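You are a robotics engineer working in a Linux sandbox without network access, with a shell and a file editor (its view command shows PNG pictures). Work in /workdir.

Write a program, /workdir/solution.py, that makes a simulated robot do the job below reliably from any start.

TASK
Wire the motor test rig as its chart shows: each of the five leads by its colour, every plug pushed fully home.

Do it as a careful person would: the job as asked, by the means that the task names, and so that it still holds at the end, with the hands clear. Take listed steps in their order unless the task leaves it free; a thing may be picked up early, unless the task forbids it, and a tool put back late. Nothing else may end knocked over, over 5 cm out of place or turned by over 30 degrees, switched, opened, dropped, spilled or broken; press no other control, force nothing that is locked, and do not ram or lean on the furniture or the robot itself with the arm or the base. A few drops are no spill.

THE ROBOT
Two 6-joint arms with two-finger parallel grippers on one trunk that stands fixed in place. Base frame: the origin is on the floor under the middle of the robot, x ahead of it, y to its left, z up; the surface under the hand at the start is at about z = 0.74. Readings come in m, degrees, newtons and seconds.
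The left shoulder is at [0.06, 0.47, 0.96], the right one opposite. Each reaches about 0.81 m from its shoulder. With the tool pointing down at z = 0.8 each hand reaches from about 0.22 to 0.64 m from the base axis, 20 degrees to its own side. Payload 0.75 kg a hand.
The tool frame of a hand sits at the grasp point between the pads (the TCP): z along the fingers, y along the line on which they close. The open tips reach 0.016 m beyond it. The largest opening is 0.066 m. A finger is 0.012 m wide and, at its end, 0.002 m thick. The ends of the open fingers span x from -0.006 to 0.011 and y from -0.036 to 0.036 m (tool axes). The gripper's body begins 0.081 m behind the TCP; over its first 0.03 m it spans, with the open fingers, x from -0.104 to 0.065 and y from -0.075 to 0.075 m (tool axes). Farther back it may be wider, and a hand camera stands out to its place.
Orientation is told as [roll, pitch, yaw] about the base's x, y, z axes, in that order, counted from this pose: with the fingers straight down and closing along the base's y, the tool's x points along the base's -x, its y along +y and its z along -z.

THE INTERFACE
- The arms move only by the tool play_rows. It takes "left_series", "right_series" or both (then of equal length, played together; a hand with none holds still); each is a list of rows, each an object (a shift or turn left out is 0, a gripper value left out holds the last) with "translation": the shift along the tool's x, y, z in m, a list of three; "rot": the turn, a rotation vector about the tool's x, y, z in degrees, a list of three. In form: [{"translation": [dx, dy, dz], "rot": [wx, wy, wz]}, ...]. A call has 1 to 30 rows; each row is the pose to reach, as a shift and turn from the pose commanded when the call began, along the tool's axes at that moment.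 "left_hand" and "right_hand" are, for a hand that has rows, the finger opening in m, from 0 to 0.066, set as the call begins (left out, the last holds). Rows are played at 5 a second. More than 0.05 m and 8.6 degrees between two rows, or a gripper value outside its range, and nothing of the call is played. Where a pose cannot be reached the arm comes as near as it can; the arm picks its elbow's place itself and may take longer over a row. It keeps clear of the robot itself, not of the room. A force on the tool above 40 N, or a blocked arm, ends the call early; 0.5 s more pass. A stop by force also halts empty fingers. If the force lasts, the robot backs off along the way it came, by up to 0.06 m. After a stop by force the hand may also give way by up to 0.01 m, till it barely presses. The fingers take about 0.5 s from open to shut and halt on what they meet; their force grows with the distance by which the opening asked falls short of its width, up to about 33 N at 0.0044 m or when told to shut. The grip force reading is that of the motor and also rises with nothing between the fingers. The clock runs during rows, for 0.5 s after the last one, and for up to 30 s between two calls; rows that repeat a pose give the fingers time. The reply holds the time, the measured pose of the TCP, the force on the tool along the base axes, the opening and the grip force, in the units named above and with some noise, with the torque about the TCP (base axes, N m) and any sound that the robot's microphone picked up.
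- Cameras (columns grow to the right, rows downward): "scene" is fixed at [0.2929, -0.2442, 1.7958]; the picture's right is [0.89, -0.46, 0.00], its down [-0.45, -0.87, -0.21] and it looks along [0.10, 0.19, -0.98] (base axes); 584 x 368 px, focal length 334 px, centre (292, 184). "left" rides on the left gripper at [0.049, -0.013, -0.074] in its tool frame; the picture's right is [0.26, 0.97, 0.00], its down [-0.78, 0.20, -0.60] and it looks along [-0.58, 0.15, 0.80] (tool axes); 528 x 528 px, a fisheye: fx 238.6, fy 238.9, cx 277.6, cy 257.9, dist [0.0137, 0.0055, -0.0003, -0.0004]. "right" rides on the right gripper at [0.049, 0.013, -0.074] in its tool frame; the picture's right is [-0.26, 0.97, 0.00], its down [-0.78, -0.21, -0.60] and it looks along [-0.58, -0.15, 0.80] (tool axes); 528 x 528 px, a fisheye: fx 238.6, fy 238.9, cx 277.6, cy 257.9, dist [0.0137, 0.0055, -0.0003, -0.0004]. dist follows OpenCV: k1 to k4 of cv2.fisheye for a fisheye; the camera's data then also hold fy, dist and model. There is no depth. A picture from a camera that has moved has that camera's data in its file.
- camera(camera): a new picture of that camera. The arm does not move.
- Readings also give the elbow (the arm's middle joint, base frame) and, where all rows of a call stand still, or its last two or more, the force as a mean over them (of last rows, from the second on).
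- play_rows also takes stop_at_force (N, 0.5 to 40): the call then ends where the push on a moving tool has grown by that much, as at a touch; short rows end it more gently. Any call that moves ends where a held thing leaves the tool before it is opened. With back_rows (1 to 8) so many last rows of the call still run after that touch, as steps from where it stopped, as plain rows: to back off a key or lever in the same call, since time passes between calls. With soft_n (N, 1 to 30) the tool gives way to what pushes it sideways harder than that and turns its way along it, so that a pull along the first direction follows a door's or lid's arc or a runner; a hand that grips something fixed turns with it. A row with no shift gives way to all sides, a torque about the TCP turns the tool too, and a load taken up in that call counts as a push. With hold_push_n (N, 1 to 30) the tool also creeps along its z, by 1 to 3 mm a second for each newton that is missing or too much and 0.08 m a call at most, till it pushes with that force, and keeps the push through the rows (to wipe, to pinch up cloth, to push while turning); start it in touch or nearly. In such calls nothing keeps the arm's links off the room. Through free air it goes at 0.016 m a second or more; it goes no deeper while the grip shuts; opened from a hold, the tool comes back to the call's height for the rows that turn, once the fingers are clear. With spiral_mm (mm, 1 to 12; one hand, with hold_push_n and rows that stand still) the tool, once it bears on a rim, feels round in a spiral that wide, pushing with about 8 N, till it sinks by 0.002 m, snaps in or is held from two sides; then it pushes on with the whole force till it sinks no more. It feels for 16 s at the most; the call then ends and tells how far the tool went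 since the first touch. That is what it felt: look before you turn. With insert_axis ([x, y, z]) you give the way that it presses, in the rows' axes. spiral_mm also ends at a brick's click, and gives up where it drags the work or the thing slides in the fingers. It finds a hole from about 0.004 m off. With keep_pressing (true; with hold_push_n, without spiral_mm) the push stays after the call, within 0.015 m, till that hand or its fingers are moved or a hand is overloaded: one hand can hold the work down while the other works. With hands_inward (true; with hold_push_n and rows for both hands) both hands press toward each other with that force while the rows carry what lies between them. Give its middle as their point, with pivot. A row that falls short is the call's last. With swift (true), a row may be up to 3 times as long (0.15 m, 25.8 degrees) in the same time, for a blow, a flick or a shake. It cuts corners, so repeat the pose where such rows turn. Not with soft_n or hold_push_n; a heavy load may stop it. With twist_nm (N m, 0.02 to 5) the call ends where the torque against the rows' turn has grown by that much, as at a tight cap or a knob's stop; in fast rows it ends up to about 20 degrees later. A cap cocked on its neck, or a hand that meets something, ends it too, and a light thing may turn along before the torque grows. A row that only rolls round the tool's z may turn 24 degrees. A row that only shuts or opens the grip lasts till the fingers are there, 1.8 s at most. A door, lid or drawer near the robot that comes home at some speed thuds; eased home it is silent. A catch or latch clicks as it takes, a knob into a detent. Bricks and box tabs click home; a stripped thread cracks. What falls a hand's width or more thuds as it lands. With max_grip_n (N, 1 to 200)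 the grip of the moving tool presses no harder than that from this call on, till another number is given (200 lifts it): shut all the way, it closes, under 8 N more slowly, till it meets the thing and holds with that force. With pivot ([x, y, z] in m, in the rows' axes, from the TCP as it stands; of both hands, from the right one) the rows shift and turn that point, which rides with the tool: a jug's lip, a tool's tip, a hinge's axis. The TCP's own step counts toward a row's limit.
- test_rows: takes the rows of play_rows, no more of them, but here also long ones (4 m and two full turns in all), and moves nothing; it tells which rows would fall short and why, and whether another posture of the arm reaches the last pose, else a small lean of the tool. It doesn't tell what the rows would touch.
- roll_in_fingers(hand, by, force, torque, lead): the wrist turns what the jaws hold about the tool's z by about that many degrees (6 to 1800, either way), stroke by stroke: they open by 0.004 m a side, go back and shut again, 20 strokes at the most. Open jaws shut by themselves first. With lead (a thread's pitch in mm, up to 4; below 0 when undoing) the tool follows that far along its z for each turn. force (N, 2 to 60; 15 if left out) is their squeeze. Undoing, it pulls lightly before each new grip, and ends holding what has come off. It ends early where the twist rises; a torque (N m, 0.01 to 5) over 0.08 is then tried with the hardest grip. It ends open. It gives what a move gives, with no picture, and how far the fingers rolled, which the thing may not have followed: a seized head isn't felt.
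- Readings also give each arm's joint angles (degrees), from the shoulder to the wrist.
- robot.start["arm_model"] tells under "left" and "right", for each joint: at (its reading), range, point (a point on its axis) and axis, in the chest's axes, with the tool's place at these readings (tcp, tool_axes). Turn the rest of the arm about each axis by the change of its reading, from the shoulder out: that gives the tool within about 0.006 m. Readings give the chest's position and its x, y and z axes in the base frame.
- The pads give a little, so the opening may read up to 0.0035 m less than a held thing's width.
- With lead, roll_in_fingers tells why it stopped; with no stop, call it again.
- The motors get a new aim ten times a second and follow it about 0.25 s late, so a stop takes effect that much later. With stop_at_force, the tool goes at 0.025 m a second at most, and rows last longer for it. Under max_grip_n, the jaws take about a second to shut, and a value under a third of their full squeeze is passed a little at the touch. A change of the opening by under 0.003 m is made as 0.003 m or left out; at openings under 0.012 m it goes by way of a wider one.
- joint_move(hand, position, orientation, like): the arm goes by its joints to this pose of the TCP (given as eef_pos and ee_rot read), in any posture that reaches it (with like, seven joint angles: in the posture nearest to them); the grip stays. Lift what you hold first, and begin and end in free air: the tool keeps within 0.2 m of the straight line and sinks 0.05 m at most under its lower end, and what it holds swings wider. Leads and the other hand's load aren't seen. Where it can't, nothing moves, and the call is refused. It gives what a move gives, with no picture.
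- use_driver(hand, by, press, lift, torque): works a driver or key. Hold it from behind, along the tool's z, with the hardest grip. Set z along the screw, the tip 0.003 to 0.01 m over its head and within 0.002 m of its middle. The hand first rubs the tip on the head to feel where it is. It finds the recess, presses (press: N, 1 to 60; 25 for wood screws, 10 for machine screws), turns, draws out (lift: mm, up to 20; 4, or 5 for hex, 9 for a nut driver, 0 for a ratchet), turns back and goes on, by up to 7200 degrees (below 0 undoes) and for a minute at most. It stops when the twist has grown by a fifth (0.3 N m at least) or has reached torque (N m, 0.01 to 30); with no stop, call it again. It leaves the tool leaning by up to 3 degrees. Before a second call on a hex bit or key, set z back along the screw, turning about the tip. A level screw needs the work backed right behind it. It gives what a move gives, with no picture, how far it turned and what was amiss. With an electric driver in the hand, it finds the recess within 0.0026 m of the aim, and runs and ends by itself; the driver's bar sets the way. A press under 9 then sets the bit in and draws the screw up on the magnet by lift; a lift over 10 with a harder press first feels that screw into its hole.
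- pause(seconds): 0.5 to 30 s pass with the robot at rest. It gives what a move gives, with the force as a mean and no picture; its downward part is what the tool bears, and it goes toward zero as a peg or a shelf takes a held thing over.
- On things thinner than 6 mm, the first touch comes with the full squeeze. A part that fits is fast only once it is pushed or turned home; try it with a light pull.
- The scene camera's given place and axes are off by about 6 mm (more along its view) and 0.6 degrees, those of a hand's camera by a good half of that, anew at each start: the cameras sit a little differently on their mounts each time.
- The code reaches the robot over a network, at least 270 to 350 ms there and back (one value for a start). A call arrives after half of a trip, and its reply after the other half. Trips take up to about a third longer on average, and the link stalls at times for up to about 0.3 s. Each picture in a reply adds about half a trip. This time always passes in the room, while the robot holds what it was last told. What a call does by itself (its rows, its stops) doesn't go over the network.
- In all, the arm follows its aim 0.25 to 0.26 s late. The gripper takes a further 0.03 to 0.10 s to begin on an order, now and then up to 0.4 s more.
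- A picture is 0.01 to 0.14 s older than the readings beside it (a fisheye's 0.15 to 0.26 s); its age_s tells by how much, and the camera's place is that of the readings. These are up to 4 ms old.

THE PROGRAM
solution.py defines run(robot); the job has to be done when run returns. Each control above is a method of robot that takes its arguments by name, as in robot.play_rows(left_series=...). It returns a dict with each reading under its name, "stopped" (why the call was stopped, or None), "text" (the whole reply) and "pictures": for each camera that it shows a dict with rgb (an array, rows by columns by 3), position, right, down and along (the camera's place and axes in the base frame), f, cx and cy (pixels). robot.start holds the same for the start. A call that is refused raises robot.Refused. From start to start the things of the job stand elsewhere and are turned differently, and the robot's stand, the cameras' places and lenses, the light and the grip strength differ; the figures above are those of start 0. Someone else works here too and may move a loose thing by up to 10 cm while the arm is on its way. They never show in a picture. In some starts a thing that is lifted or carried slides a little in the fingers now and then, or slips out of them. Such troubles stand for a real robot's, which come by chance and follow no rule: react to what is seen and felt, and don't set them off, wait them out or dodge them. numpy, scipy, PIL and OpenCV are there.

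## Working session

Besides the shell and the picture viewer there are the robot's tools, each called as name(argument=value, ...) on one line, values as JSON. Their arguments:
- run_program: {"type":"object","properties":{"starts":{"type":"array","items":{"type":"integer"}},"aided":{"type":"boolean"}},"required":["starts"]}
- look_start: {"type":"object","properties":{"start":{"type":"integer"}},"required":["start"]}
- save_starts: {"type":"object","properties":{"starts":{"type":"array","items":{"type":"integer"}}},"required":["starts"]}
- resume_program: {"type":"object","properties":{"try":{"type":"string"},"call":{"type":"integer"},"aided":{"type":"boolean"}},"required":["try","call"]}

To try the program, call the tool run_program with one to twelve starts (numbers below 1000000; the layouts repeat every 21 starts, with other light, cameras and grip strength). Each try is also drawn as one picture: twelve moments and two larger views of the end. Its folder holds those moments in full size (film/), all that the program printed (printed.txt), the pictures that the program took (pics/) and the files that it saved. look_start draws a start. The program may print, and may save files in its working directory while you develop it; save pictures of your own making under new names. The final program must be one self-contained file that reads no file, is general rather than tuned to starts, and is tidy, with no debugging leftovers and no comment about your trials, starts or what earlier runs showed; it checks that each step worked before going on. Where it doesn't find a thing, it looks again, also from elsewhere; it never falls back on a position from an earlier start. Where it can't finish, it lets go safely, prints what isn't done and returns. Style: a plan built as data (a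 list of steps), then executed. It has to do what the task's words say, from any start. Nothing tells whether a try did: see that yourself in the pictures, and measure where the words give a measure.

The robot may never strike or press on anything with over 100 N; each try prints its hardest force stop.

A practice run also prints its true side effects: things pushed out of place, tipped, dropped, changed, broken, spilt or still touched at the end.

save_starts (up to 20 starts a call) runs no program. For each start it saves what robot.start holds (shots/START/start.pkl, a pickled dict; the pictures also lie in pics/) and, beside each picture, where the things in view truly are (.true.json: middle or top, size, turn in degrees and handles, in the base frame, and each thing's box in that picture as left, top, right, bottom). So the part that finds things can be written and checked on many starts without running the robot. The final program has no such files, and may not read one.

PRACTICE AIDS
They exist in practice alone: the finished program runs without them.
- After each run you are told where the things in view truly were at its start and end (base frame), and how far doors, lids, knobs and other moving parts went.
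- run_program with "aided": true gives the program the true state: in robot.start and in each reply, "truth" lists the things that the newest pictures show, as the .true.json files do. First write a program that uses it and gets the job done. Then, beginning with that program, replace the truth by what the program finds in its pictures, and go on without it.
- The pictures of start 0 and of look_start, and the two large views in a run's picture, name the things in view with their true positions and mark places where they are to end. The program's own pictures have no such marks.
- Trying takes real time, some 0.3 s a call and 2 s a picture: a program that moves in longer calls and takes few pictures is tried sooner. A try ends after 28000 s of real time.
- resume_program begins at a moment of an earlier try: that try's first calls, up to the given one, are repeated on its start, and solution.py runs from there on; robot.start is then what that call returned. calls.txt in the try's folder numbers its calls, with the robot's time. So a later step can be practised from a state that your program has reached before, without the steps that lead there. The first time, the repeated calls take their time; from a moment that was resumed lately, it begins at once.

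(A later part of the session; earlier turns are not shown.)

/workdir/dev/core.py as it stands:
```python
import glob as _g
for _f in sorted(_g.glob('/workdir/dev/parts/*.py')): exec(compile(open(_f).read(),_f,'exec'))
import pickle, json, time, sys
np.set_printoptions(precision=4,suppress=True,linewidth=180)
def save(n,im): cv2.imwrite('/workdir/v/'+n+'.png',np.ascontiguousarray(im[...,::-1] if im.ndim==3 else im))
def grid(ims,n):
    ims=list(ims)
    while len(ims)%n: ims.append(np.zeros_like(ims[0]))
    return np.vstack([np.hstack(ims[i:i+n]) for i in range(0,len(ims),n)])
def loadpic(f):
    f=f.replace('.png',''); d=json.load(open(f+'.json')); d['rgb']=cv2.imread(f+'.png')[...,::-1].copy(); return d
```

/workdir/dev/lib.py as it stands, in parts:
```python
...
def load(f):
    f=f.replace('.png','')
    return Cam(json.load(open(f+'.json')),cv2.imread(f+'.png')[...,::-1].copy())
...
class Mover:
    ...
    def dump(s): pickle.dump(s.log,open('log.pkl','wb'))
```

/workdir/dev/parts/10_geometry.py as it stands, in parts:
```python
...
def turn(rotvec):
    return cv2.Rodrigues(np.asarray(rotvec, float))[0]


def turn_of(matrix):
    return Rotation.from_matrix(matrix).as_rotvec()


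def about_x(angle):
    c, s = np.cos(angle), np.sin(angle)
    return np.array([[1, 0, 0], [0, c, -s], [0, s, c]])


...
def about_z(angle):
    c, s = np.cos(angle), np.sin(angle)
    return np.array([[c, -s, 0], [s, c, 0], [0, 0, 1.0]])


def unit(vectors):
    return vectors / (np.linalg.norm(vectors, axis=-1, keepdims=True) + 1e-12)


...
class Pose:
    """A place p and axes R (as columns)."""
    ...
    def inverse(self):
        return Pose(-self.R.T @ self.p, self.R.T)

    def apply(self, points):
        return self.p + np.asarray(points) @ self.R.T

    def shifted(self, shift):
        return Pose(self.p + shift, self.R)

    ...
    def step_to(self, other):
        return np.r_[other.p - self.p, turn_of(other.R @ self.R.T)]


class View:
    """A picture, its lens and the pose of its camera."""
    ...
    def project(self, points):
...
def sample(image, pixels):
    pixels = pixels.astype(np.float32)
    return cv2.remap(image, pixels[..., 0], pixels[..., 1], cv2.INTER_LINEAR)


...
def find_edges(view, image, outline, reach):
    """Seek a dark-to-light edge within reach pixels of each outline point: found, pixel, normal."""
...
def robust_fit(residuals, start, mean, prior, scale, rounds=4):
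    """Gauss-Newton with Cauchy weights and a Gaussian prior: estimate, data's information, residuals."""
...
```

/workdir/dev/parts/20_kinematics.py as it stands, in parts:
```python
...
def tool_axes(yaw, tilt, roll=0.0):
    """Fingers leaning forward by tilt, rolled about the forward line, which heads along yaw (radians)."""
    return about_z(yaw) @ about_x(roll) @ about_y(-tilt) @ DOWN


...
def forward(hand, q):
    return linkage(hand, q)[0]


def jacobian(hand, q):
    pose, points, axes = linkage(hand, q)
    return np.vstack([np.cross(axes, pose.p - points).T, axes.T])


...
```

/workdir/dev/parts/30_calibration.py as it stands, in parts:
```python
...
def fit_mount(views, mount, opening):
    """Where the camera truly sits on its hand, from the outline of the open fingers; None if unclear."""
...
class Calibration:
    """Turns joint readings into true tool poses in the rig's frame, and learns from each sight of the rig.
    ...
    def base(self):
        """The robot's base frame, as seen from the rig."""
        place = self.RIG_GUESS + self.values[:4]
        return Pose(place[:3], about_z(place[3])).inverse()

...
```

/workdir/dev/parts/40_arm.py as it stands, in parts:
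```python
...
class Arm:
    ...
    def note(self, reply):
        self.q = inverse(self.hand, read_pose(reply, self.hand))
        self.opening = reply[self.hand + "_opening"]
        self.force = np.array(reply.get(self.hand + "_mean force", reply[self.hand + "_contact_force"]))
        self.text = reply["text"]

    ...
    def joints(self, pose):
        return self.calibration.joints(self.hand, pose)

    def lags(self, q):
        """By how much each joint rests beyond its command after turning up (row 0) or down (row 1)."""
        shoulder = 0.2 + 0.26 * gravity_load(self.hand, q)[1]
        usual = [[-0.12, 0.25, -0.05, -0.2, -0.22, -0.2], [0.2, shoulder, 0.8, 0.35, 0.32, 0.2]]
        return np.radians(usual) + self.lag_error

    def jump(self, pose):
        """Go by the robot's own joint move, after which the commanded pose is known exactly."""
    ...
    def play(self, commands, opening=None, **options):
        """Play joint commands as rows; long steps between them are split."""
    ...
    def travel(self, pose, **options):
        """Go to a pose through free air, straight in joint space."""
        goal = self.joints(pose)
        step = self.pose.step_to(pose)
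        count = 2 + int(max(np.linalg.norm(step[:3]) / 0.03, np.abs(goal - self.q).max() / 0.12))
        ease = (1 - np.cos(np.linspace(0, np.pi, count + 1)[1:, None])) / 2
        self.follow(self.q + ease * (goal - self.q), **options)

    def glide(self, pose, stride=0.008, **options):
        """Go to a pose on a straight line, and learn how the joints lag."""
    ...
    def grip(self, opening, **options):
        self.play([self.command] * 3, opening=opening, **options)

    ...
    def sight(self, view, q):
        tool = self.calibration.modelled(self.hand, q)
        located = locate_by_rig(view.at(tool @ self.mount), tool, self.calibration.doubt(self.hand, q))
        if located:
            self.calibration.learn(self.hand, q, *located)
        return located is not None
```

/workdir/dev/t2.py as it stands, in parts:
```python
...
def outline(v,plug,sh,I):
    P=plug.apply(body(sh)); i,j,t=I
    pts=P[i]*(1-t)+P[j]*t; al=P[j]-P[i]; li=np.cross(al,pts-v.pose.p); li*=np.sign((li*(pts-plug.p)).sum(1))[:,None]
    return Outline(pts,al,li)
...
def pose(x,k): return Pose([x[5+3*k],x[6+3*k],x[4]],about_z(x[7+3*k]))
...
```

View /workdir/v/a.png

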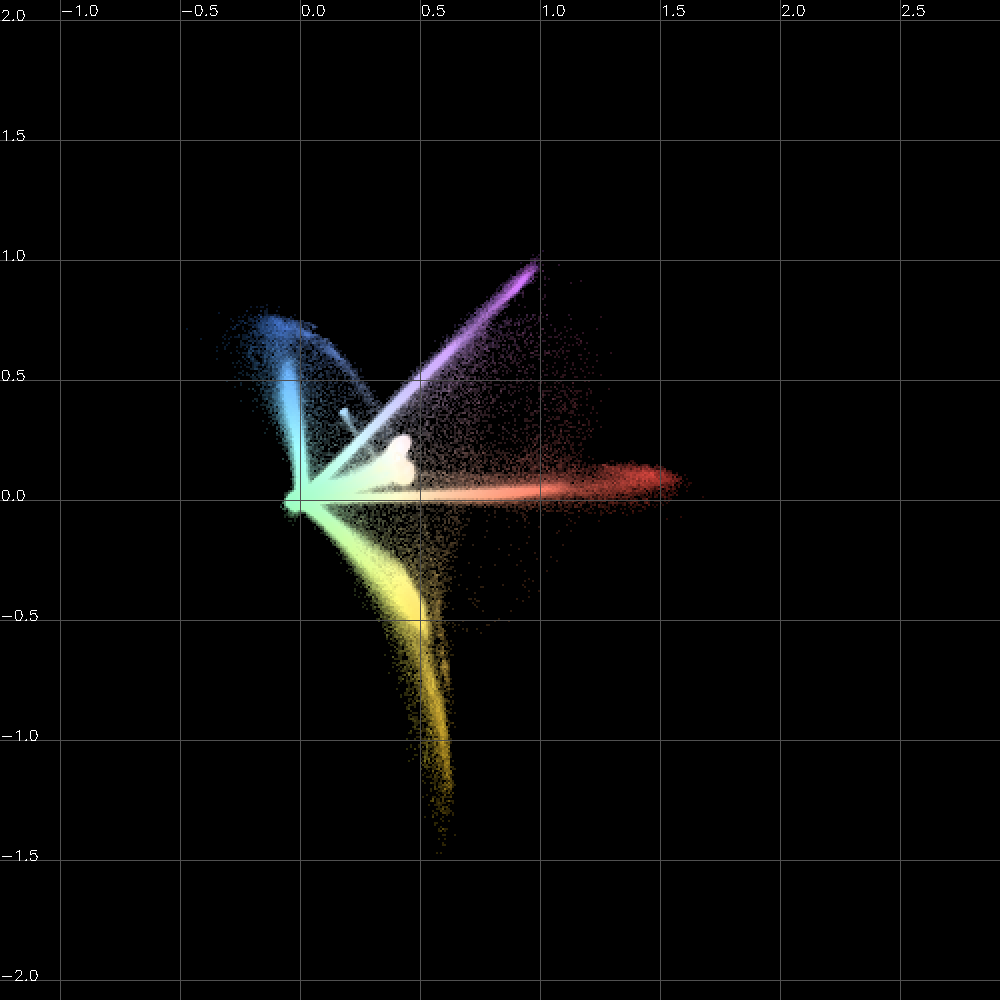

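```bash
cd /workdir/dev; cat > parts/35_plugs.py <<'E'


# ---------------------------------------------------------------- seeing the plugs

# A plug's frame: the origin in the middle of its body, x toward the pin.
BODY_END, PIN_TIP, TAIL_END, LYING_Z = 0.0131, 0.027, -0.021, 0.006

# Hues as (log red/green, log blue/green) against the mat's, and the mix of channels that shows each lead best.
HUES = {"red": (1.35, 0.08), "yellow": (0.55, -0.75), "blue": (-0.08, 0.7), "purple": (0.9, 0.9),
        "mat": (0, 0), "grey": (0.42, 0.18), "steel": (0.2, 0.36)}
TINTS = {"red": (1, -1, 0), "yellow": (0.6, 0.4, -1), "blue": (-0.3, -0.7, 1), "purple": (0.3, -1, 0.7),
         "black": (0, -1, 0)}


def plug_body():
    """The front and back rims of the body, a square with rounded corners."""
    angles = np.arange(48) * np.pi / 24
    section = np.stack([np.cos(angles), np.sin(angles)], 1)
    section *= 0.0057 / np.linalg.norm(section, 4.4, axis=1, keepdims=True)
    return np.vstack([np.c_[np.full(48, x), section] for x in (BODY_END, -BODY_END)])


PLUG_BODY = plug_body()


class Colours:
    """What each pixel of a picture shows, judged against the green mat."""

    def __init__(self, rgb):
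        rgb = cv2.GaussianBlur(rgb.astype(np.float32), (0, 0), 0.6)
        green = (rgb[..., 1] > 1.25 * rgb[..., 0] + 3) & (rgb[..., 1] > rgb[..., 2])
        mat = np.median(rgb[green], 0) if green.sum() > 500 else np.float32([85, 130, 103])
        self.level = (rgb + 8) / (mat + 8)
        hue = np.log(self.level[..., ::2] / self.level[..., 1:2])
        near = {name: np.exp(-np.linalg.norm(hue - np.float32(h), axis=2) / 0.06) for name, h in HUES.items()}
        total = sum(near.values()) + 1e-30
        self.share = {name: value / total for name, value in near.items()}
        weight = np.float32(green) + 1e-4
        around = cv2.GaussianBlur(self.level[..., 1] * weight, (0, 0), 10) / cv2.GaussianBlur(weight, (0, 0), 10)
        dark = np.clip((0.68 - self.level[..., 1] / np.maximum(around, 0.35)) / 0.16, 0, 1)
        self.share["black"] = dark * (1 - sum(self.share[name] for name in TINTS if name != "black"))

    def edge_image(self, colour, inside):
        """Dark where this colour is, scaled by the pixels known to show it."""
        tint = self.level @ np.float32(TINTS[colour])
        own = np.median(sample(tint, inside[None]))
        span = -own if colour == "black" else own
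        return np.clip(30 + 100 * (own - tint) / max(span, 0.1), 0, None)


def plug_outline(view, plug):
    """The body's silhouette in the plug's frame, without the part that the tail hides."""
    eye, pixels = plug.inverse().apply(view.pose.p), view.project(plug.apply(PLUG_BODY))
    hull = cv2.convexHull(pixels.astype(np.float32), returnPoints=False)[:, 0]
    points, along = [], []
    for i, j in zip(hull, np.roll(hull, -1)):
        count = max(1, int(np.linalg.norm(pixels[i] - pixels[j]) / 1.5))
        points.append(PLUG_BODY[i] + (PLUG_BODY[j] - PLUG_BODY[i]) * (np.arange(count)[:, None] + 0.5) / count)
        along.append(np.tile(PLUG_BODY[j] - PLUG_BODY[i], (count, 1)))
    points, along = np.vstack(points), np.vstack(along)
    outward = np.cross(along, points - eye)
    outward *= np.sign((outward * points).sum(1))[:, None]
    tail = np.linspace([-BODY_END - 0.001, 0, 0], [TAIL_END - 0.012, 0, 0], 12)
    clear = np.linalg.norm(np.cross(tail - eye, unit(points - eye)[:, None]), axis=2).min(1) > 0.005
    return Outline(points[clear], along[clear], outward[clear])


def fit_plug(sights, colour, guess, spread, reaches=(4, 3, 2), usable=None):
    """Fit a plug to its outline in (view, colours) pairs: its pose and the share of the outline that agrees.

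    spread tells how far it may lie from the guess, along and about its own axes.
    """
    def moved(step):
        return guess @ Pose(step[:3], turn(step[3:]))

    inside = np.linspace([-0.008, 0, 0.003], [0.008, 0, 0.003], 15)
    images = [colours.edge_image(colour, view.project(guess.apply(inside))) for view, colours in sights]
    step, prior = np.zeros(6), np.diag(np.asarray(spread, float) ** -2)
    for reach in reaches:
        plug, edges, sought = moved(step), [], 0
        for (view, _), image in zip(sights, images):
            points, along, outward = plug_outline(view, plug)
            placed = Outline(plug.apply(points), along @ plug.R.T, outward @ plug.R.T)
            found, pixels, normals = find_edges(view, image, placed, reach)
            wanted = usable(placed) if usable else np.ones(len(points), bool)
            found, sought = found & wanted, sought + wanted.sum()
            edges.append((view, points[found], pixels[found], normals[found]))

        def misses(x):
            return np.concatenate([((view.project(moved(x).apply(points)) - pixels) * normals).sum(1)
                                   for view, points, pixels, normals in edges])

        step, _, left_over = robust_fit(misses, step, 0, prior, 0.25 * reach, rounds=3)
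    return moved(step), np.sum(np.abs(left_over) < 0.7) / max(sought, 1)
E
cat > spy.py <<'E'
class Spy:
    def __init__(s,r): s.r=r; s.start=r.start; s.Refused=r.Refused; s.truth=None; s.n=0; s.log=[]
    def __getattr__(s,k):
        def f(**kw):
            r=getattr(s.r,k)(**kw); s.n+=1
            if 'truth' in r: s.truth=r['truth']
            s.last=r
            ex=[l for l in r['text'].split('\n') if not l.startswith(('left','right','chest','clock','head','taken'))]
            if ex: print('  call',s.n,ex)
            return r
        return f
E
cat > ../solution.py <<'E'
import sys; sys.path.insert(0,'/workdir/dev')
from core import *
from spy import Spy
KP=np.array([170,250,110,25,25,12.])
def run(robot):
    robot=Spy(robot); C=Calibration(); A={h:Arm(robot,h,C) for h in HANDS}; d=np.radians; keep=[]; stiff=[]
    for h,a in A.items(): a.jump(Pose([-0.22,0.32*SIDE[h],0.25],tool_axes(0,d(10))))
    for h,a in A.items():
        V=[]
        for p,R in (([-0.14,0.14,0.17],(0,45,-15)),([-0.12,0.2,0.15],(-15,30,0))):
            s=SIDE[h]; a.travel(Pose(np.array(p)*[1,s,1],tool_axes(d(R[0]*s),d(R[1]),d(R[2]*s))))
            v=View(robot.camera(camera=h)['pictures'][h]); V.append((v,inverse(h,v.pose@a.given_mount.inverse())))
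        a.mount=fit_mount([v for v,q in V],a.given_mount,a.opening)
        print(h,[a.sight(v,q) for v,q in V],C.values[:4]+C.RIG_GUESS)
        a.travel(Pose([-0.2,0.3*SIDE[h],0.2],tool_axes(0,d(20))))
    a=A['left']; b=A['right']
    def plug():
        return min((t for t in robot.truth if t['name']=='black test plug'),key=lambda t:np.linalg.norm(C.base().apply(t['centre'])-a.pose.p))
    def look(arm,tag):
        v=arm.look(); keep.append((tag,arm.hand,v.picture,v.pose.p,v.pose.R,a.pose.p,a.pose.R,robot.truth))
        t=plug(); print('   ',tag,'plug',t['centre'],t['yaw'],t['tilt']); return v
    def pp(P): return (P.p*1000).round(1),np.degrees(turn_of(P.R)).round(1)
    c=C.base().apply([0.421,0.184,0.746])+[0,0.004,0]; c[2]=0.006; tilt=d(30); P=Pose(c,about_z(d(-27.5)))
    def grasp(P):
        R=P.R@tool_axes(0,tilt); return Pose(P.apply([0,0,-0.0045])-R@[0.0096,0,0.016],R)
    a.travel(grasp(P).shifted([0,0,0.04]),opening=0.03); v=look(a,'pre')
    P,ok=fit_plug([(v,Colours(v.rgb))],'black',P,[.005,.005,.0003,.01,.01,.1],(9,6,4,2)); print(pp(P),ok)
    a.glide(grasp(P).shifted([0,0,0.012])); v=look(a,'above')
    P,ok=fit_plug([(v,Colours(v.rgb))],'black',P,[.005,.005,.0003,.01,.01,.1]); print(pp(P),ok)
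    a.glide(grasp(P),0.003); print('err',grasp(P).step_to(a.pose)*1000)
    a.grip(0); print(a.opening); look(a,'shut')
    R0=tool_axes(0,tilt); inhand=a.pose.inverse()@P; print('inhand',pp(inhand)); inhand.p[1]=0
    a.glide(a.pose.shifted([-0.01,0,0.05])); look(a,'up')
    def at(gap,dy=0,dz=0): return Pose([SOCKET_X-PIN_TIP-gap,SOCKET_Y[4]+dy,SOCKET_Z+dz],about_x(d(-8)))@inhand.inverse()
    def tip(): return (a.pose@inhand).apply([PIN_TIP,0,0])-[SOCKET_X,SOCKET_Y[4],SOCKET_Z]
    def show(tag):
        print(robot.n,tag,'tip',(tip()*1000).round(1),'F',a.force,'dq',np.degrees(a.q-a.command).round(2))
        stiff.append((a.q,a.command,a.force,robot.last.get('left_wrist_torque')))
    def press(depth,F,**k):
        q=a.joints(at(-depth,**k)); up,down=a.lags(q); f=np.array([F,0,0.]); 
        tau=jacobian('left',q).T@np.r_[f,np.cross(a.pose.R@inhand.apply([PIN_TIP,0,0]),f)]
        a.play([q-np.where(q-a.joints(at(-depth+0.003,**k))>0,up,down)+tau/KP]*3); show(f'press {depth} {F}')
    a.glide(at(0.02)); look(a,'20')
    b.travel(Pose([-0.09,-0.05,0.11],tool_axes(d(55),d(35)))); b.travel(Pose([-0.075,-0.01,0.078],tool_axes(d(65),d(35))))
    a.glide(at(0.008),0.004); look(a,'8'); show('8')
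    a.glide(at(0.002),0.003); show('2'); look(a,'2'); look(b,'obs2')
    for depth in (0.002,0.005): press(depth,0)
    for F in (3,6,9,12,15,18,21,24,27,30): press(min(tip()[0]+0.002,0.014),F)
    look(a,'in'); look(b,'obsin')
    for F in (15,0,-3,-6,-9,-12,-15,-18,-21,-24):
        press(tip()[0]-0.002*(F<0),F)
        if tip()[0]<0.003: break
    a.glide(at(0.01)); look(a,'out')
    a.glide(at(0.002,0.0025,0.0015),0.003); show('2 off')
    try: a.play([a.command]*5,hold_push_n=25,spiral_mm=4,insert_axis=(forward('left',a.q).R.T@[1,0,0]).tolist() if 0 else (a.pose.R.T@[1,0,0]).tolist())
    except Halted as e: print('halted',e)
    show('spiral'); print(robot.last['clock']); look(a,'spiral'); look(b,'obsspiral'); show('later')
    a.note(robot.play_rows(left_series=[{}]*3,left_hand=0.026)); show('open'); look(a,'open')
    pickle.dump(keep,open('keep.pkl','wb')); pickle.dump(stiff,open('stiff.pkl','wb'))
E
cd /workdir; python -c "
import sys; sys.path.insert(0,'dev')
import solution"
```

```text
(no output)
```

run_program(starts=[0], aided=true)

```text
start 0: the program crashed; ended at 68 s after 38 calls; force stops 1, the hardest at 40 N; side effects: rig black lead b is still touched; picture: runs/005_start0/film.png
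truly, at the start (base frame, m): red test lead middle [0.371, 0.125, 0.742]; red test plug middle [0.494, 0.167, 0.746], turned 89.0 degrees; red test plug middle [0.492, 0.079, 0.746], turned 89.0 degrees; yellow test lead middle [0.277, -0.172, 0.743]; yellow test plug middle [0.39, -0.125, 0.746], turned 87.0 degrees; yellow test plug middle [0.406, -0.212, 0.746], turned 92.0 degrees; black test lead middle [0.333, 0.279, 0.742]; black test plug middle [0.461, 0.262, 0.746], turned 63.0 degrees; black test plug middle [0.421, 0.184, 0.746], turned 63.0 degrees; blue test lead middle [0.266, -0.186, 0.744]; blue test plug middle [0.395, -0.177, 0.746], turned 77.0 degrees; blue test plug middle [0.371, -0.261, 0.746], turned 77.0 degrees; purple test lead middle [0.365, -0.097, 0.742]; purple test plug middle [0.482, -0.146, 0.746], turned 86.0 degrees
truly, at the end (base frame, m): red test lead middle [0.372, 0.128, 0.742]; red test plug middle [0.494, 0.165, 0.746], turned 88.0 degrees; red test plug middle [0.492, 0.079, 0.746], turned 89.0 degrees; yellow test lead middle [0.277, -0.172, 0.743]; yellow test plug middle [0.406, -0.212, 0.746], turned 92.0 degrees; black test lead middle [0.386, 0.135, 0.754]; black test plug middle [0.465, 0.26, 0.746], turned 114.0 degrees; black test plug middle [0.529, 0.068, 0.787], turned 91.0 degrees; blue test lead middle [0.266, -0.186, 0.744]; blue test plug middle [0.371, -0.261, 0.746], turned 77.0 degrees; purple test lead middle [0.365, -0.097, 0.742]; purple test plug middle [0.492, -0.059, 0.746], turned 88.0 degrees; purple test plug middle [0.482, -0.146, 0.746], turned 86.0 degrees
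-27.2])) 0.6746987951807228
err [ 0.0912  0.0138  2.1254 -2.8492 -1.1877 -5.5014]
0.0108
    shut plug [0.419, 0.18, 0.747] 64.0 92
inhand (array([ 8.3,  5.5, 14.6]), array([  -0.2, -149.9,    0.8]))
    up plug [0.409, 0.18, 0.796] 64.0 92
    20 plug [0.495, 0.07, 0.786] 92.0 91
    8 plug [0.505, 0.069, 0.787] 91.0 91
27 8 tip [-8.3  0.6 -1.7] F [-4.3  3.8  1.4] dq [ 0.17  0.48  0.76  0.18 -0.    0.18]
28 2 tip [-2.3 -0.6 -0. ] F [-2.9  3.7  1.7] dq [0.25 0.47 0.56 0.38 0.34 0.11]
    2 plug [0.512, 0.068, 0.789] 91.0 91
    obs2 plug [0.512, 0.068, 0.789] 91.0 91
31 press 0.002 0 tip [ 1.6  0.6 -0.3] F [-3.76  3.69  0.94] dq [0.21 0.4  0.75 0.27 0.26 0.19]
32 press 0.005 0 tip [ 3.5 -0.6 -1.2] F [-5.02  4.2   0.38] dq [0.39 0.55 0.63 0.18 0.39 0.18]
33 press 0.005505309638887849 3 tip [ 4.7 -0.7 -1.2] F [-7.21  4.91  0.03] dq [0.85 0.68 1.1  0.16 0.66 0.6 ]
34 press 0.0066922013256159145 6 tip [ 8.  -0.7 -1. ] F [-7.13  4.02 -2.9 ] dq [1.07 0.85 1.4  0.63 0.75 0.49]
35 press 0.010032588374010946 9 tip [10.1 -0.8 -1.1] F [-14.     8.29  -1.81] dq [1.7  0.81 2.19 0.45 1.12 1.42]
36 press 0.012114894556615446 12 tip [11.2 -1.1 -1.4] F [-27.39  18.38   3.43] dq [2.24 0.97 2.37 1.22 2.12 1.2 ]
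  call 37 ['heard: snap']
37 press 0.013209047905468882 15 tip [15.5 -1.5 -1.2] F [-28.74  19.18   1.84] dq [2.42 1.25 2.57 1.54 2.07 0.98]
  call 38 ['stops so far: 1, the hardest at 40 N', 'stopped in row 3 (left hand): the force on the tool passed its limit at 40 N (the readings are from after the stop); the commanded pose is now the measured one']
Traceback (most recent call last):
  File "solution.py", line 48, in run
    for F in (3,6,9,12,15,18,21,24,27,30): press(min(tip()[0]+0.002,0.014),F)
                                           ~~~~~^^^^^^^^^^^^^^^^^^^^^^^^^^^^^
  File "solution.py", line 42, in press
    a.play([q-np.where(q-a.joints(at(-depth+0.003,**k))>0,up,down)+tau/KP]*3); show(f'press {depth} {F}')
    ~~~~~~^^^^^^^^^^^^^^^^^^^^^^^^^^^^^^^^^^^^^^^^^^^^^^^^^^^^^^^^^^^^^^^^^^^
  File "/workdir/dev/parts/40_arm.py", line 70, in play
    raise Halted(reply["stopped"])
core.Halted: stopped in row 3 (left hand): the force on the tool passed its limit at 40 N (the readings are from after the stop); the commanded pose is now the measured one
```

```bash
cd /workdir/runs/005_start0; head -12 printed.txt | cut -c1-200; tail -5 calls.txt | cut -c1-400; ls pics | grep png | tr '\n' ' '; cd ../../dev; cat > t1.py <<'E'
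from core import *
import glob
fs=sorted(glob.glob('../runs/005_start0/pics/*.png'))[7:]
ims=[]
for f in fs:
    p=loadpic(f); c=(275,205) if 'left' in f else (285,270)
    im=p['rgb'][c[1]-70:c[1]+60,c[0]-50:c[0]+50].astype(float)
    im=(255*(im/160).clip(0,1)**0.6).astype(np.uint8)
    im=cv2.resize(im,None,fx=4,fy=4,interpolation=cv2.INTER_CUBIC); cv2.putText(im,f[-13:],(5,20),0,0.7,(255,255,0),2); ims.append(im)
save('a',grid(ims,4))
E
python t1.py
```

```text
left [True, True] [ 0.5427 -0.0231  0.7397  0.0104]
right [True, True] [ 0.5447 -0.0227  0.7372  0.0139]
    pre plug [0.421, 0.184, 0.746] 63.0 90
(array([-120.4,  213.9,    6.1]), array([ -0. ,  -0.2, -27.2])) 0.7951807228915663
    above plug [0.421, 0.184, 0.746] 63.0 90
(array([-119.8,  213.8,    6.2]), array([  0.3,  -0.7, -27.2])) 0.6746987951807228
err [ 0.0912  0.0138  2.1254 -2.8492 -1.1877 -5.5014]
0.0108
    shut plug [0.419, 0.18, 0.747] 64.0 92
inhand (array([ 8.3,  5.5, 14.6]), array([  -0.2, -149.9,    0.8]))
    up plug [0.409, 0.18, 0.796] 64.0 92
    20 plug [0.495, 0.07, 0.786] 92.0 91
34 61.7 s play_rows
35 63.2 s play_rows
36 64.7 s play_rows
37 66.2 s play_rows
38 67.5 s play_rows
000_left.png 000_right.png 000_scene.png 005_left.png 007_left.png 011_right.png 014_right.png 018_left.png 020_left.png 024_left.png 026_left.png 029_left.png 035_left.png 037_left.png 038_right.png 
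```

View /workdir/v/a.png

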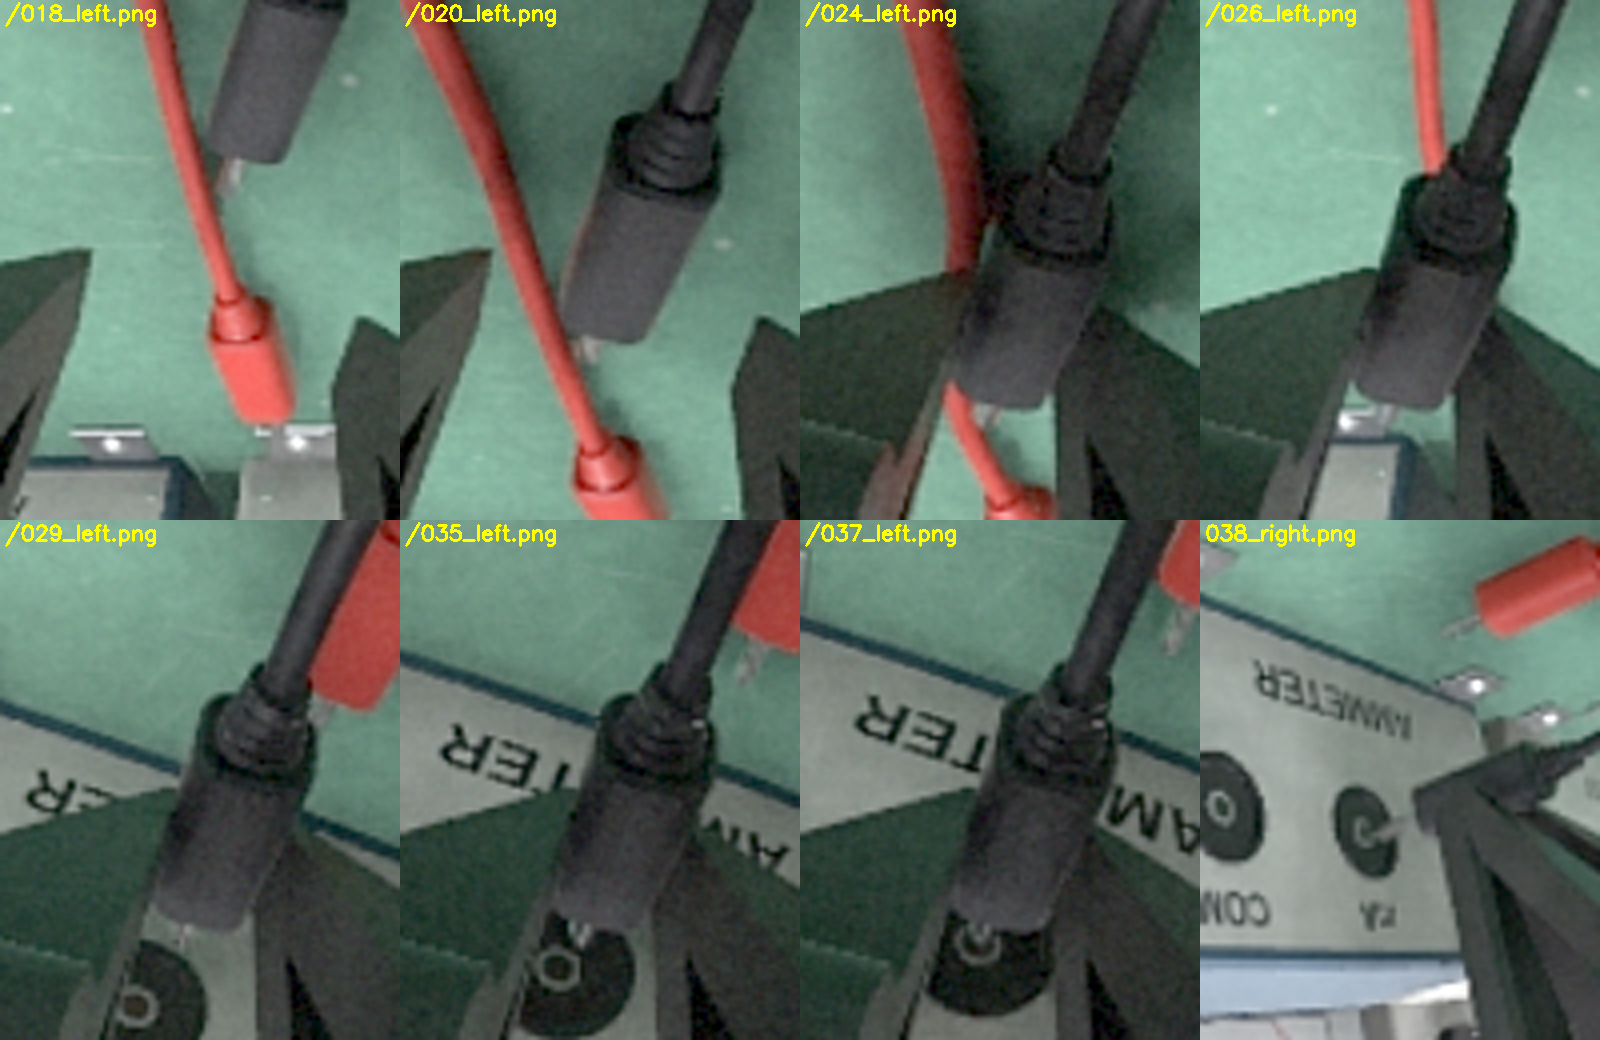

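```bash
cd /workdir; python - <<'E'
s=open('solution.py').read()
i=s.index("    a.glide(at(0.002),0.003); show('2')")
s=s[:i]+'''    def spiral(tag,**k):
        t0=robot.last['clock']
        try: a.play([a.command]*5,insert_axis=(a.pose.R.T@[1,0,0]).tolist(),**k)
        except Halted as e: print('halted',e)
        show(tag); print('   time',robot.last['clock']-t0,robot.last['left_wrist_torque']); look(a,tag)
        a.note(robot.pause(seconds=0.5)); show('later')
    def pull():
        a.jump(a.pose); show('sync')
        for k in range(14):
            try: press(tip()[0]-0.002,-3*k)
            except Halted as e: print('halted',e); break
            if tip()[0]<0.007: break
        a.glide(at(0.012)); a.jump(at(0.014)); a.glide(at(0.008),0.004); look(a,'out')
    try:
        a.glide(at(0.002,0.0025,0.0015),0.003); show('2 off')
        spiral('spiral',hold_push_n=25,spiral_mm=4); look(b,'obs')
        pull()
        a.glide(at(0.002,-0.002,-0.002),0.003); show('2 off')
        spiral('spiral2',hold_push_n=20,spiral_mm=5); look(b,'obs')
        a.note(robot.play_rows(left_series=[{}]*3,left_hand=0.026)); show('open'); look(a,'open')
    finally:
        pickle.dump(keep,open('keep.pkl','wb')); pickle.dump(stiff,open('stiff.pkl','wb'))
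'''
s=s.replace("KP=np.array([170,250,110,25,25,12.])","KP=np.array([170,250,110,40,40,20.])")
open('solution.py','w').write(s)
E
```

```text
(no output)
```

run_program(starts=[0], aided=true)

```text
start 0: the program ran to its end; ended at 107 s after 45 calls; force stops 0; side effects: none; picture: runs/006_start0/film.png
truly, at the start (base frame, m): red test lead middle [0.371, 0.125, 0.742]; red test plug middle [0.494, 0.167, 0.746], turned 89.0 degrees; red test plug middle [0.492, 0.079, 0.746], turned 89.0 degrees; yellow test lead middle [0.277, -0.172, 0.743]; yellow test plug middle [0.39, -0.125, 0.746], turned 87.0 degrees; yellow test plug middle [0.406, -0.212, 0.746], turned 92.0 degrees; black test lead middle [0.333, 0.279, 0.742]; black test plug middle [0.461, 0.262, 0.746], turned 63.0 degrees; black test plug middle [0.421, 0.184, 0.746], turned 63.0 degrees; blue test lead middle [0.266, -0.186, 0.744]; blue test plug middle [0.395, -0.177, 0.746], turned 77.0 degrees; blue test plug middle [0.371, -0.261, 0.746], turned 77.0 degrees; purple test lead middle [0.365, -0.097, 0.742]; purple test plug middle [0.482, -0.146, 0.746], turned 86.0 degrees
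truly, at the end (base frame, m): red test lead middle [0.371, 0.125, 0.742]; red test plug middle [0.494, 0.167, 0.746], turned 89.0 degrees; red test plug middle [0.492, 0.079, 0.746], turned 89.0 degrees; yellow test lead middle [0.277, -0.172, 0.743]; yellow test plug middle [0.406, -0.212, 0.746], turned 92.0 degrees; black test lead middle [0.379, 0.134, 0.745]; black test plug middle [0.466, 0.26, 0.746], turned 123.0 degrees; black test plug middle [0.515, 0.062, 0.746], turned 81.0 degrees; blue test lead middle [0.266, -0.186, 0.744]; blue test plug middle [0.371, -0.261, 0.746], turned 77.0 degrees; purple test lead middle [0.365, -0.097, 0.742]; purple test plug middle [0.492, -0.059, 0.746], turned 88.0 degrees; purple test plug middle [0.482, -0.146, 0.746], turned 86.0 degrees
left [True, True] [ 0.5431 -0.0234  0.7396  0.0102]
right [True, True] [ 0.5451 -0.0229  0.7371  0.0137]
    pre plug [0.421, 0.184, 0.746] 63.0 90
(array([-120.3,  213.9,    6.2]), array([  0. ,  -0.3, -27.3])) 0.8674698795180723
    above plug [0.421, 0.184, 0.746] 63.0 90
(array([-120.4,  214. ,    6.2]), array([  0.3,  -0.7, -27.2])) 0.7228915662650602
err [0.0543 1.7748 1.2695 0.6265 3.7295 0.2437]
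0.0108
    shut plug [0.422, 0.185, 0.746] 63.0 90
inhand (array([ 7.3, -0.9, 11.9]), array([   0.2, -150. ,   -0.1]))
    up plug [0.412, 0.185, 0.794] 63.0 93
    20 plug [0.497, 0.07, 0.784] 91.0 92
    8 plug [0.508, 0.069, 0.786] 90.0 93
27 8 tip [-7.   0.7 -1.5] F [-2.3  3.2  0.9] dq [0.08 0.58 0.46 0.14 0.22 0.05]
28 2 off tip [-2.8  0.8  2.5] F [ 0.8 -1.  -3.3] dq [ 0.24  2.28  0.52  0.27  0.4  -0.15]
  call 29 ['the left tool went since the first touch: [0.0005, -0.0027, 0.0046]']
29 spiral tip [  0.5 -11.5  17.2] F [-12.34   1.05  -1.22] dq [ 0.14  2.14 -2.65  4.88  2.13 -5.81]
   time 18.0 [0.09, 0.21, 0.14]
    spiral plug [0.515, 0.057, 0.805] 88.0 92
31 later tip [ -0.1 -11.5  17.6] F [-12.4    2.     2.88] dq [ 0.16  2.12 -2.55  4.73  1.97 -5.75]
    obs plug [0.515, 0.057, 0.804] 88.0 92
33 sync tip [ -0.9 -12.1  17.1] F [-1.2 -0.2 -1.6] dq [ 0.11  1.38  0.38  0.33  0.03 -0.26]
34 press -0.002868100425831757 0 tip [-1.5 -0.2  0.8] F [ 0.59 -0.48  1.08] dq [ 0.06  0.43  0.31  0.38  0.01 -0.29]
    out plug [0.507, 0.069, 0.785] 90.0 93
39 2 off tip [-2.4 -1.9 -2.6] F [-2.9  4.   0.7] dq [ 0.16  0.43  0.68  0.3   0.05 -0.09]
  call 40 ['the left tool went since the first touch: [0.0022, 0.0027, 0.0059]']
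40 spiral2 tip [ 1.7 -4.2 -1. ] F [-12.04   0.9   -1.81] dq [-0.74  1.89 -4.24  7.16  4.91 -9.71]
   time 17.89999999999999 [0.04, 0.28, 0.09]
    spiral2 plug [0.516, 0.065, 0.787] 89.0 80
42 later tip [ 1.3 -3.8 -0.6] F [-12.95   0.4   -2.45] dq [-0.72  1.83 -4.11  6.98  4.81 -9.55]
    obs plug [0.516, 0.065, 0.787] 89.0 80
44 open tip [17.8 10.1  2.5] F [-5.34 -1.51 -3.83] dq [-2.63  1.72 -4.04  6.12  3.79 -8.97]
    open plug [0.515, 0.062, 0.746] 81.0 90
```

```bash
cd /workdir/runs/006_start0; tail -n +12 printed.txt | cut -c1-330
```

```text
    20 plug [0.497, 0.07, 0.784] 91.0 92
    8 plug [0.508, 0.069, 0.786] 90.0 93
27 8 tip [-7.   0.7 -1.5] F [-2.3  3.2  0.9] dq [0.08 0.58 0.46 0.14 0.22 0.05]
28 2 off tip [-2.8  0.8  2.5] F [ 0.8 -1.  -3.3] dq [ 0.24  2.28  0.52  0.27  0.4  -0.15]
  call 29 ['the left tool went since the first touch: [0.0005, -0.0027, 0.0046]']
29 spiral tip [  0.5 -11.5  17.2] F [-12.34   1.05  -1.22] dq [ 0.14  2.14 -2.65  4.88  2.13 -5.81]
   time 18.0 [0.09, 0.21, 0.14]
    spiral plug [0.515, 0.057, 0.805] 88.0 92
31 later tip [ -0.1 -11.5  17.6] F [-12.4    2.     2.88] dq [ 0.16  2.12 -2.55  4.73  1.97 -5.75]
    obs plug [0.515, 0.057, 0.804] 88.0 92
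33 sync tip [ -0.9 -12.1  17.1] F [-1.2 -0.2 -1.6] dq [ 0.11  1.38  0.38  0.33  0.03 -0.26]
34 press -0.002868100425831757 0 tip [-1.5 -0.2  0.8] F [ 0.59 -0.48  1.08] dq [ 0.06  0.43  0.31  0.38  0.01 -0.29]
    out plug [0.507, 0.069, 0.785] 90.0 93
39 2 off tip [-2.4 -1.9 -2.6] F [-2.9  4.   0.7] dq [ 0.16  0.43  0.68  0.3   0.05 -0.09]
  call 40 ['the left tool went since the first touch: [0.0022, 0.0027, 0.0059]']
40 spiral2 tip [ 1.7 -4.2 -1. ] F [-12.04   0.9   -1.81] dq [-0.74  1.89 -4.24  7.16  4.91 -9.71]
   time 17.89999999999999 [0.04, 0.28, 0.09]
    spiral2 plug [0.516, 0.065, 0.787] 89.0 80
42 later tip [ 1.3 -3.8 -0.6] F [-12.95   0.4   -2.45] dq [-0.72  1.83 -4.11  6.98  4.81 -9.55]
    obs plug [0.516, 0.065, 0.787] 89.0 80
44 open tip [17.8 10.1  2.5] F [-5.34 -1.51 -3.83] dq [-2.63  1.72 -4.04  6.12  3.79 -8.97]
    open plug [0.515, 0.062, 0.746] 81.0 90
```

```bash
cd /workdir/dev; cat >> parts/35_plugs.py <<'E'


def fit_held_plug(view, colour, guess, opening, spread):
    """Fit a plug between the fingers; the view and the poses are in the tool frame."""
    def clear_of_fingers(outline):
        depths = np.arange(-0.02, 0.03 if colour == "black" else 0.0001, 0.001)
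        probes = outline.points[:, None] + unit(outline.points - view.pose.p)[:, None] * depths[:, None]
        x, y, back = probes[..., 0], np.abs(probes[..., 1]), 0.016 - probes[..., 2]
        return ~np.any((back > -0.0007) & (x < 0.0103 + 0.21 * back) & (x > -0.0014 - 0.1 * back) & (y > opening / 2), 1)

    return fit_plug([(view, Colours(view.rgb))], colour, guess, spread, (6, 4, 2, 2), clear_of_fingers)
E
cat > t4.py <<'E'
from core import *
S=pickle.load(open('../runs/006_start0/stiff.pkl','rb'))
for q,c,F,T in S:
    if T is None: continue
    tau=-jacobian('left',q).T@np.r_[F,T]
    print(np.degrees(c-q).round(2),tau.round(2))
def pp(P): return (P.p*1000).round(1),np.degrees(turn_of(P.R)).round(1)
for run,col,g,dz in (('006','black',[7.3,0,11.9],0),('004','red',[10.5,0,9.5],0.003)):
    K=pickle.load(open(f'../runs/{run}_start0/keep.pkl','rb')); ims=[]
    G=Pose(np.array(g)/1000,tool_axes(0,np.radians(30)).T)
    last=None
    for k in K[2:]:
        T=Pose(k[5],k[6]); v=View(k[2],T.inverse()@Pose(k[3],k[4]))
        t=min((t for t in k[7] if t['name']==col+' test plug'),key=lambda t:np.linalg.norm(np.array(t['centre'])-[0.545,-0.023,0.74]-T.p))
        if k[1]=='left':
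            P,ok=fit_held_plug(v,col,G,0.0108,[.003,.0005,.002,.01,.1,.01]); last=v
        else:
            P,ok=fit_plug([(v,Colours(v.rgb)),(last,Colours(last.rgb))],col,P,[.003,.001,.002,.01,.1,.01])
        W=T@P
        print(run,k[0].ljust(9),*pp(G.inverse()@P),round(ok,2),'world',((W.p+[0,0,dz])*1000).round(1),'pitch up',np.degrees(np.arcsin(W.R[2,0])).round(1),t['centre'],t['tilt'])
        c=v.project(P.p).astype(int); M=np.array([[4,0,-4*(c[0]-40)+1.5],[0,4,-4*(c[1]-50)+1.5]],float)
        im=cv2.warpAffine(v.rgb,M,(320,360),flags=cv2.INTER_CUBIC); im=(255*(im/160).clip(0,1)**0.6).astype(np.uint8)
        for p in v.project(P.apply(np.vstack([plug_outline(v,P).points,[PIN_TIP,0,0]]))): cv2.circle(im,tuple((M@np.r_[p,1]).round().astype(int)),1,(255,255,0),-1)
        ims.append(im)
        if k[0] in('obs-0.006',): break
    if run=='006': all_=ims
save('a',grid(all_+ims,5))
E
python t4.py
```

```text
[-0.24 -2.28 -0.52 -0.27 -0.4   0.15] [-0.14 -1.79 -0.74 -0.11 -0.    0.02]
[-0.14 -2.14  2.65 -4.88 -2.13  5.81] [-4.4  -2.27 -3.56 -1.3  -1.42 -0.11]
[-0.16 -2.12  2.55 -4.73 -1.97  5.75] [-4.01  0.14 -2.31 -1.06 -1.25 -0.1 ]
[-0.11 -1.38 -0.38 -0.33 -0.03  0.26] [-0.63 -0.93 -0.65 -0.16 -0.03  0.02]
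[-0.06 -0.43 -0.31 -0.38 -0.01  0.29] [ 0.09  0.67  0.52  0.03  0.08 -0.04]
[-0.16 -0.43 -0.68 -0.3  -0.05  0.09] [ 0.56 -0.28 -1.28 -0.01 -0.73  0.04]
[ 0.74 -1.89  4.24 -7.16 -4.91  9.71] [-4.31 -2.75 -3.73 -1.43 -1.51 -0.1 ]
[ 0.72 -1.83  4.11 -6.98 -4.81  9.55] [-4.95 -3.23 -4.09 -1.61 -1.56 -0.06]
[ 2.63 -1.72  4.04 -6.12 -3.79  8.97] [-2.7  -2.83 -2.29 -0.94 -0.54 -0.1 ]
006 shut      [-2.1 -0.2  1.5] [-0.   0.6 -0.6] 0.67 world [-122.   215.7    7.7] pitch up 0.0 [0.422, 0.185, 0.746] 90
006 up        [-1.1 -0.2  0.6] [ 0.  -1.8 -0.5] 0.81 world [-132.1  215.4   55.1] pitch up 2.1 [0.412, 0.185, 0.794] 93
006 20        [-1.2 -0.2  0.7] [ 0.1 -1.7 -0.6] 0.95 world [-47.6  97.4  46. ] pitch up 1.0 [0.497, 0.07, 0.784] 92
006 8         [-0.   0.1 -0.9] [ 0.1  1.3 -0.4] 0.66 world [-35.   96.6  45.7] pitch up -1.5 [0.508, 0.069, 0.786] 93
006 spiral    [-1.2 -0.2  0.6] [-0.  -1.6 -0.5] 0.89 world [-28.6  85.   66.1] pitch up 0.8 [0.515, 0.057, 0.805] 92
006 obs       [ 0.7  0.  -1.2] [-0.1 -6.6 -1.7] 0.5 world [-27.2  85.3  64.6] pitch up 6.1 [0.515, 0.057, 0.804] 92
006 out       [-0.6  0.  -0.7] [ 0.   2.4 -0.2] 0.61 world [-36.4  96.2  45.2] pitch up -2.5 [0.507, 0.069, 0.785] 93
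006 spiral2   [-1.8  0.1  0.7] [-0.1 -1.4  0.4] 0.58 world [-27.9  93.   49.3] pitch up -1.8 [0.516, 0.065, 0.787] 80
006 obs       [-0.   0.1 -0.5] [-0.5 -2.1 -0.2] 0.32 world [-26.6  93.3  48.4] pitch up -1.1 [0.516, 0.065, 0.787] 80
006 open      [-1.  -0.1 -1.1] [-0.   1.7 -0. ] 0.05 world [-10.4 105.6  49.9] pitch up -3.9 [0.515, 0.062, 0.746] 90
004 shut      [-4.1 -0.4 -0.8] [ 0.1  2.4 -0.9] 0.94 world [-54.3 101.8   9.7] pitch up -2.5 [0.492, 0.075, 0.747] 90
004 up        [-4.1 -0.5 -0.8] [ 0.   2.4 -0.8] 0.91 world [-68.1 102.2  56.6] pitch up -2.5 [0.478, 0.075, 0.794] 90
004 30        [-2.2 -0.3 -1.7] [-0.1  3.5  0.1] 0.69 world [-59.9  51.5  47.8] pitch up -3.5 [0.485, 0.024, 0.786] 90
004 obs       [ 1.1  0.3 -4. ] [-0.3  1.7  0.7] 0.62 world [-56.6  51.6  45.4] pitch up -1.9 [0.485, 0.023, 0.785] 90
004 0.015     [-2.9 -0.4 -1.2] [-0.   3.8  0.1] 0.77 world [-47.3  51.5  47. ] pitch up -4.0 [0.498, 0.024, 0.784] 90
004 0.007     [-2.1 -0.3 -1.6] [-0.   3.8 -0.2] 0.75 world [-37.4  51.9  47. ] pitch up -4.2 [0.507, 0.024, 0.785] 90
004 0.003     [-3.2 -0.3 -1.5] [ 0.1  1.4 -0.5] 0.77 world [-33.7  49.2  48.6] pitch up -1.2 [0.512, 0.022, 0.786] 90
004 obs3      [-0.3  0.2 -3.4] [-0.4 -0.1 -0.3] 0.5 world [-30.9  49.4  46.6] pitch up 0.1 [0.512, 0.022, 0.786] 90
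004 obs-0.006 [-0.4  0.2 -3.5] [-0.8 -0.9 -0.1] 0.42 world [-28.2  48.6  45.6] pitch up 0.7 [0.515, 0.02, 0.785] 90
```

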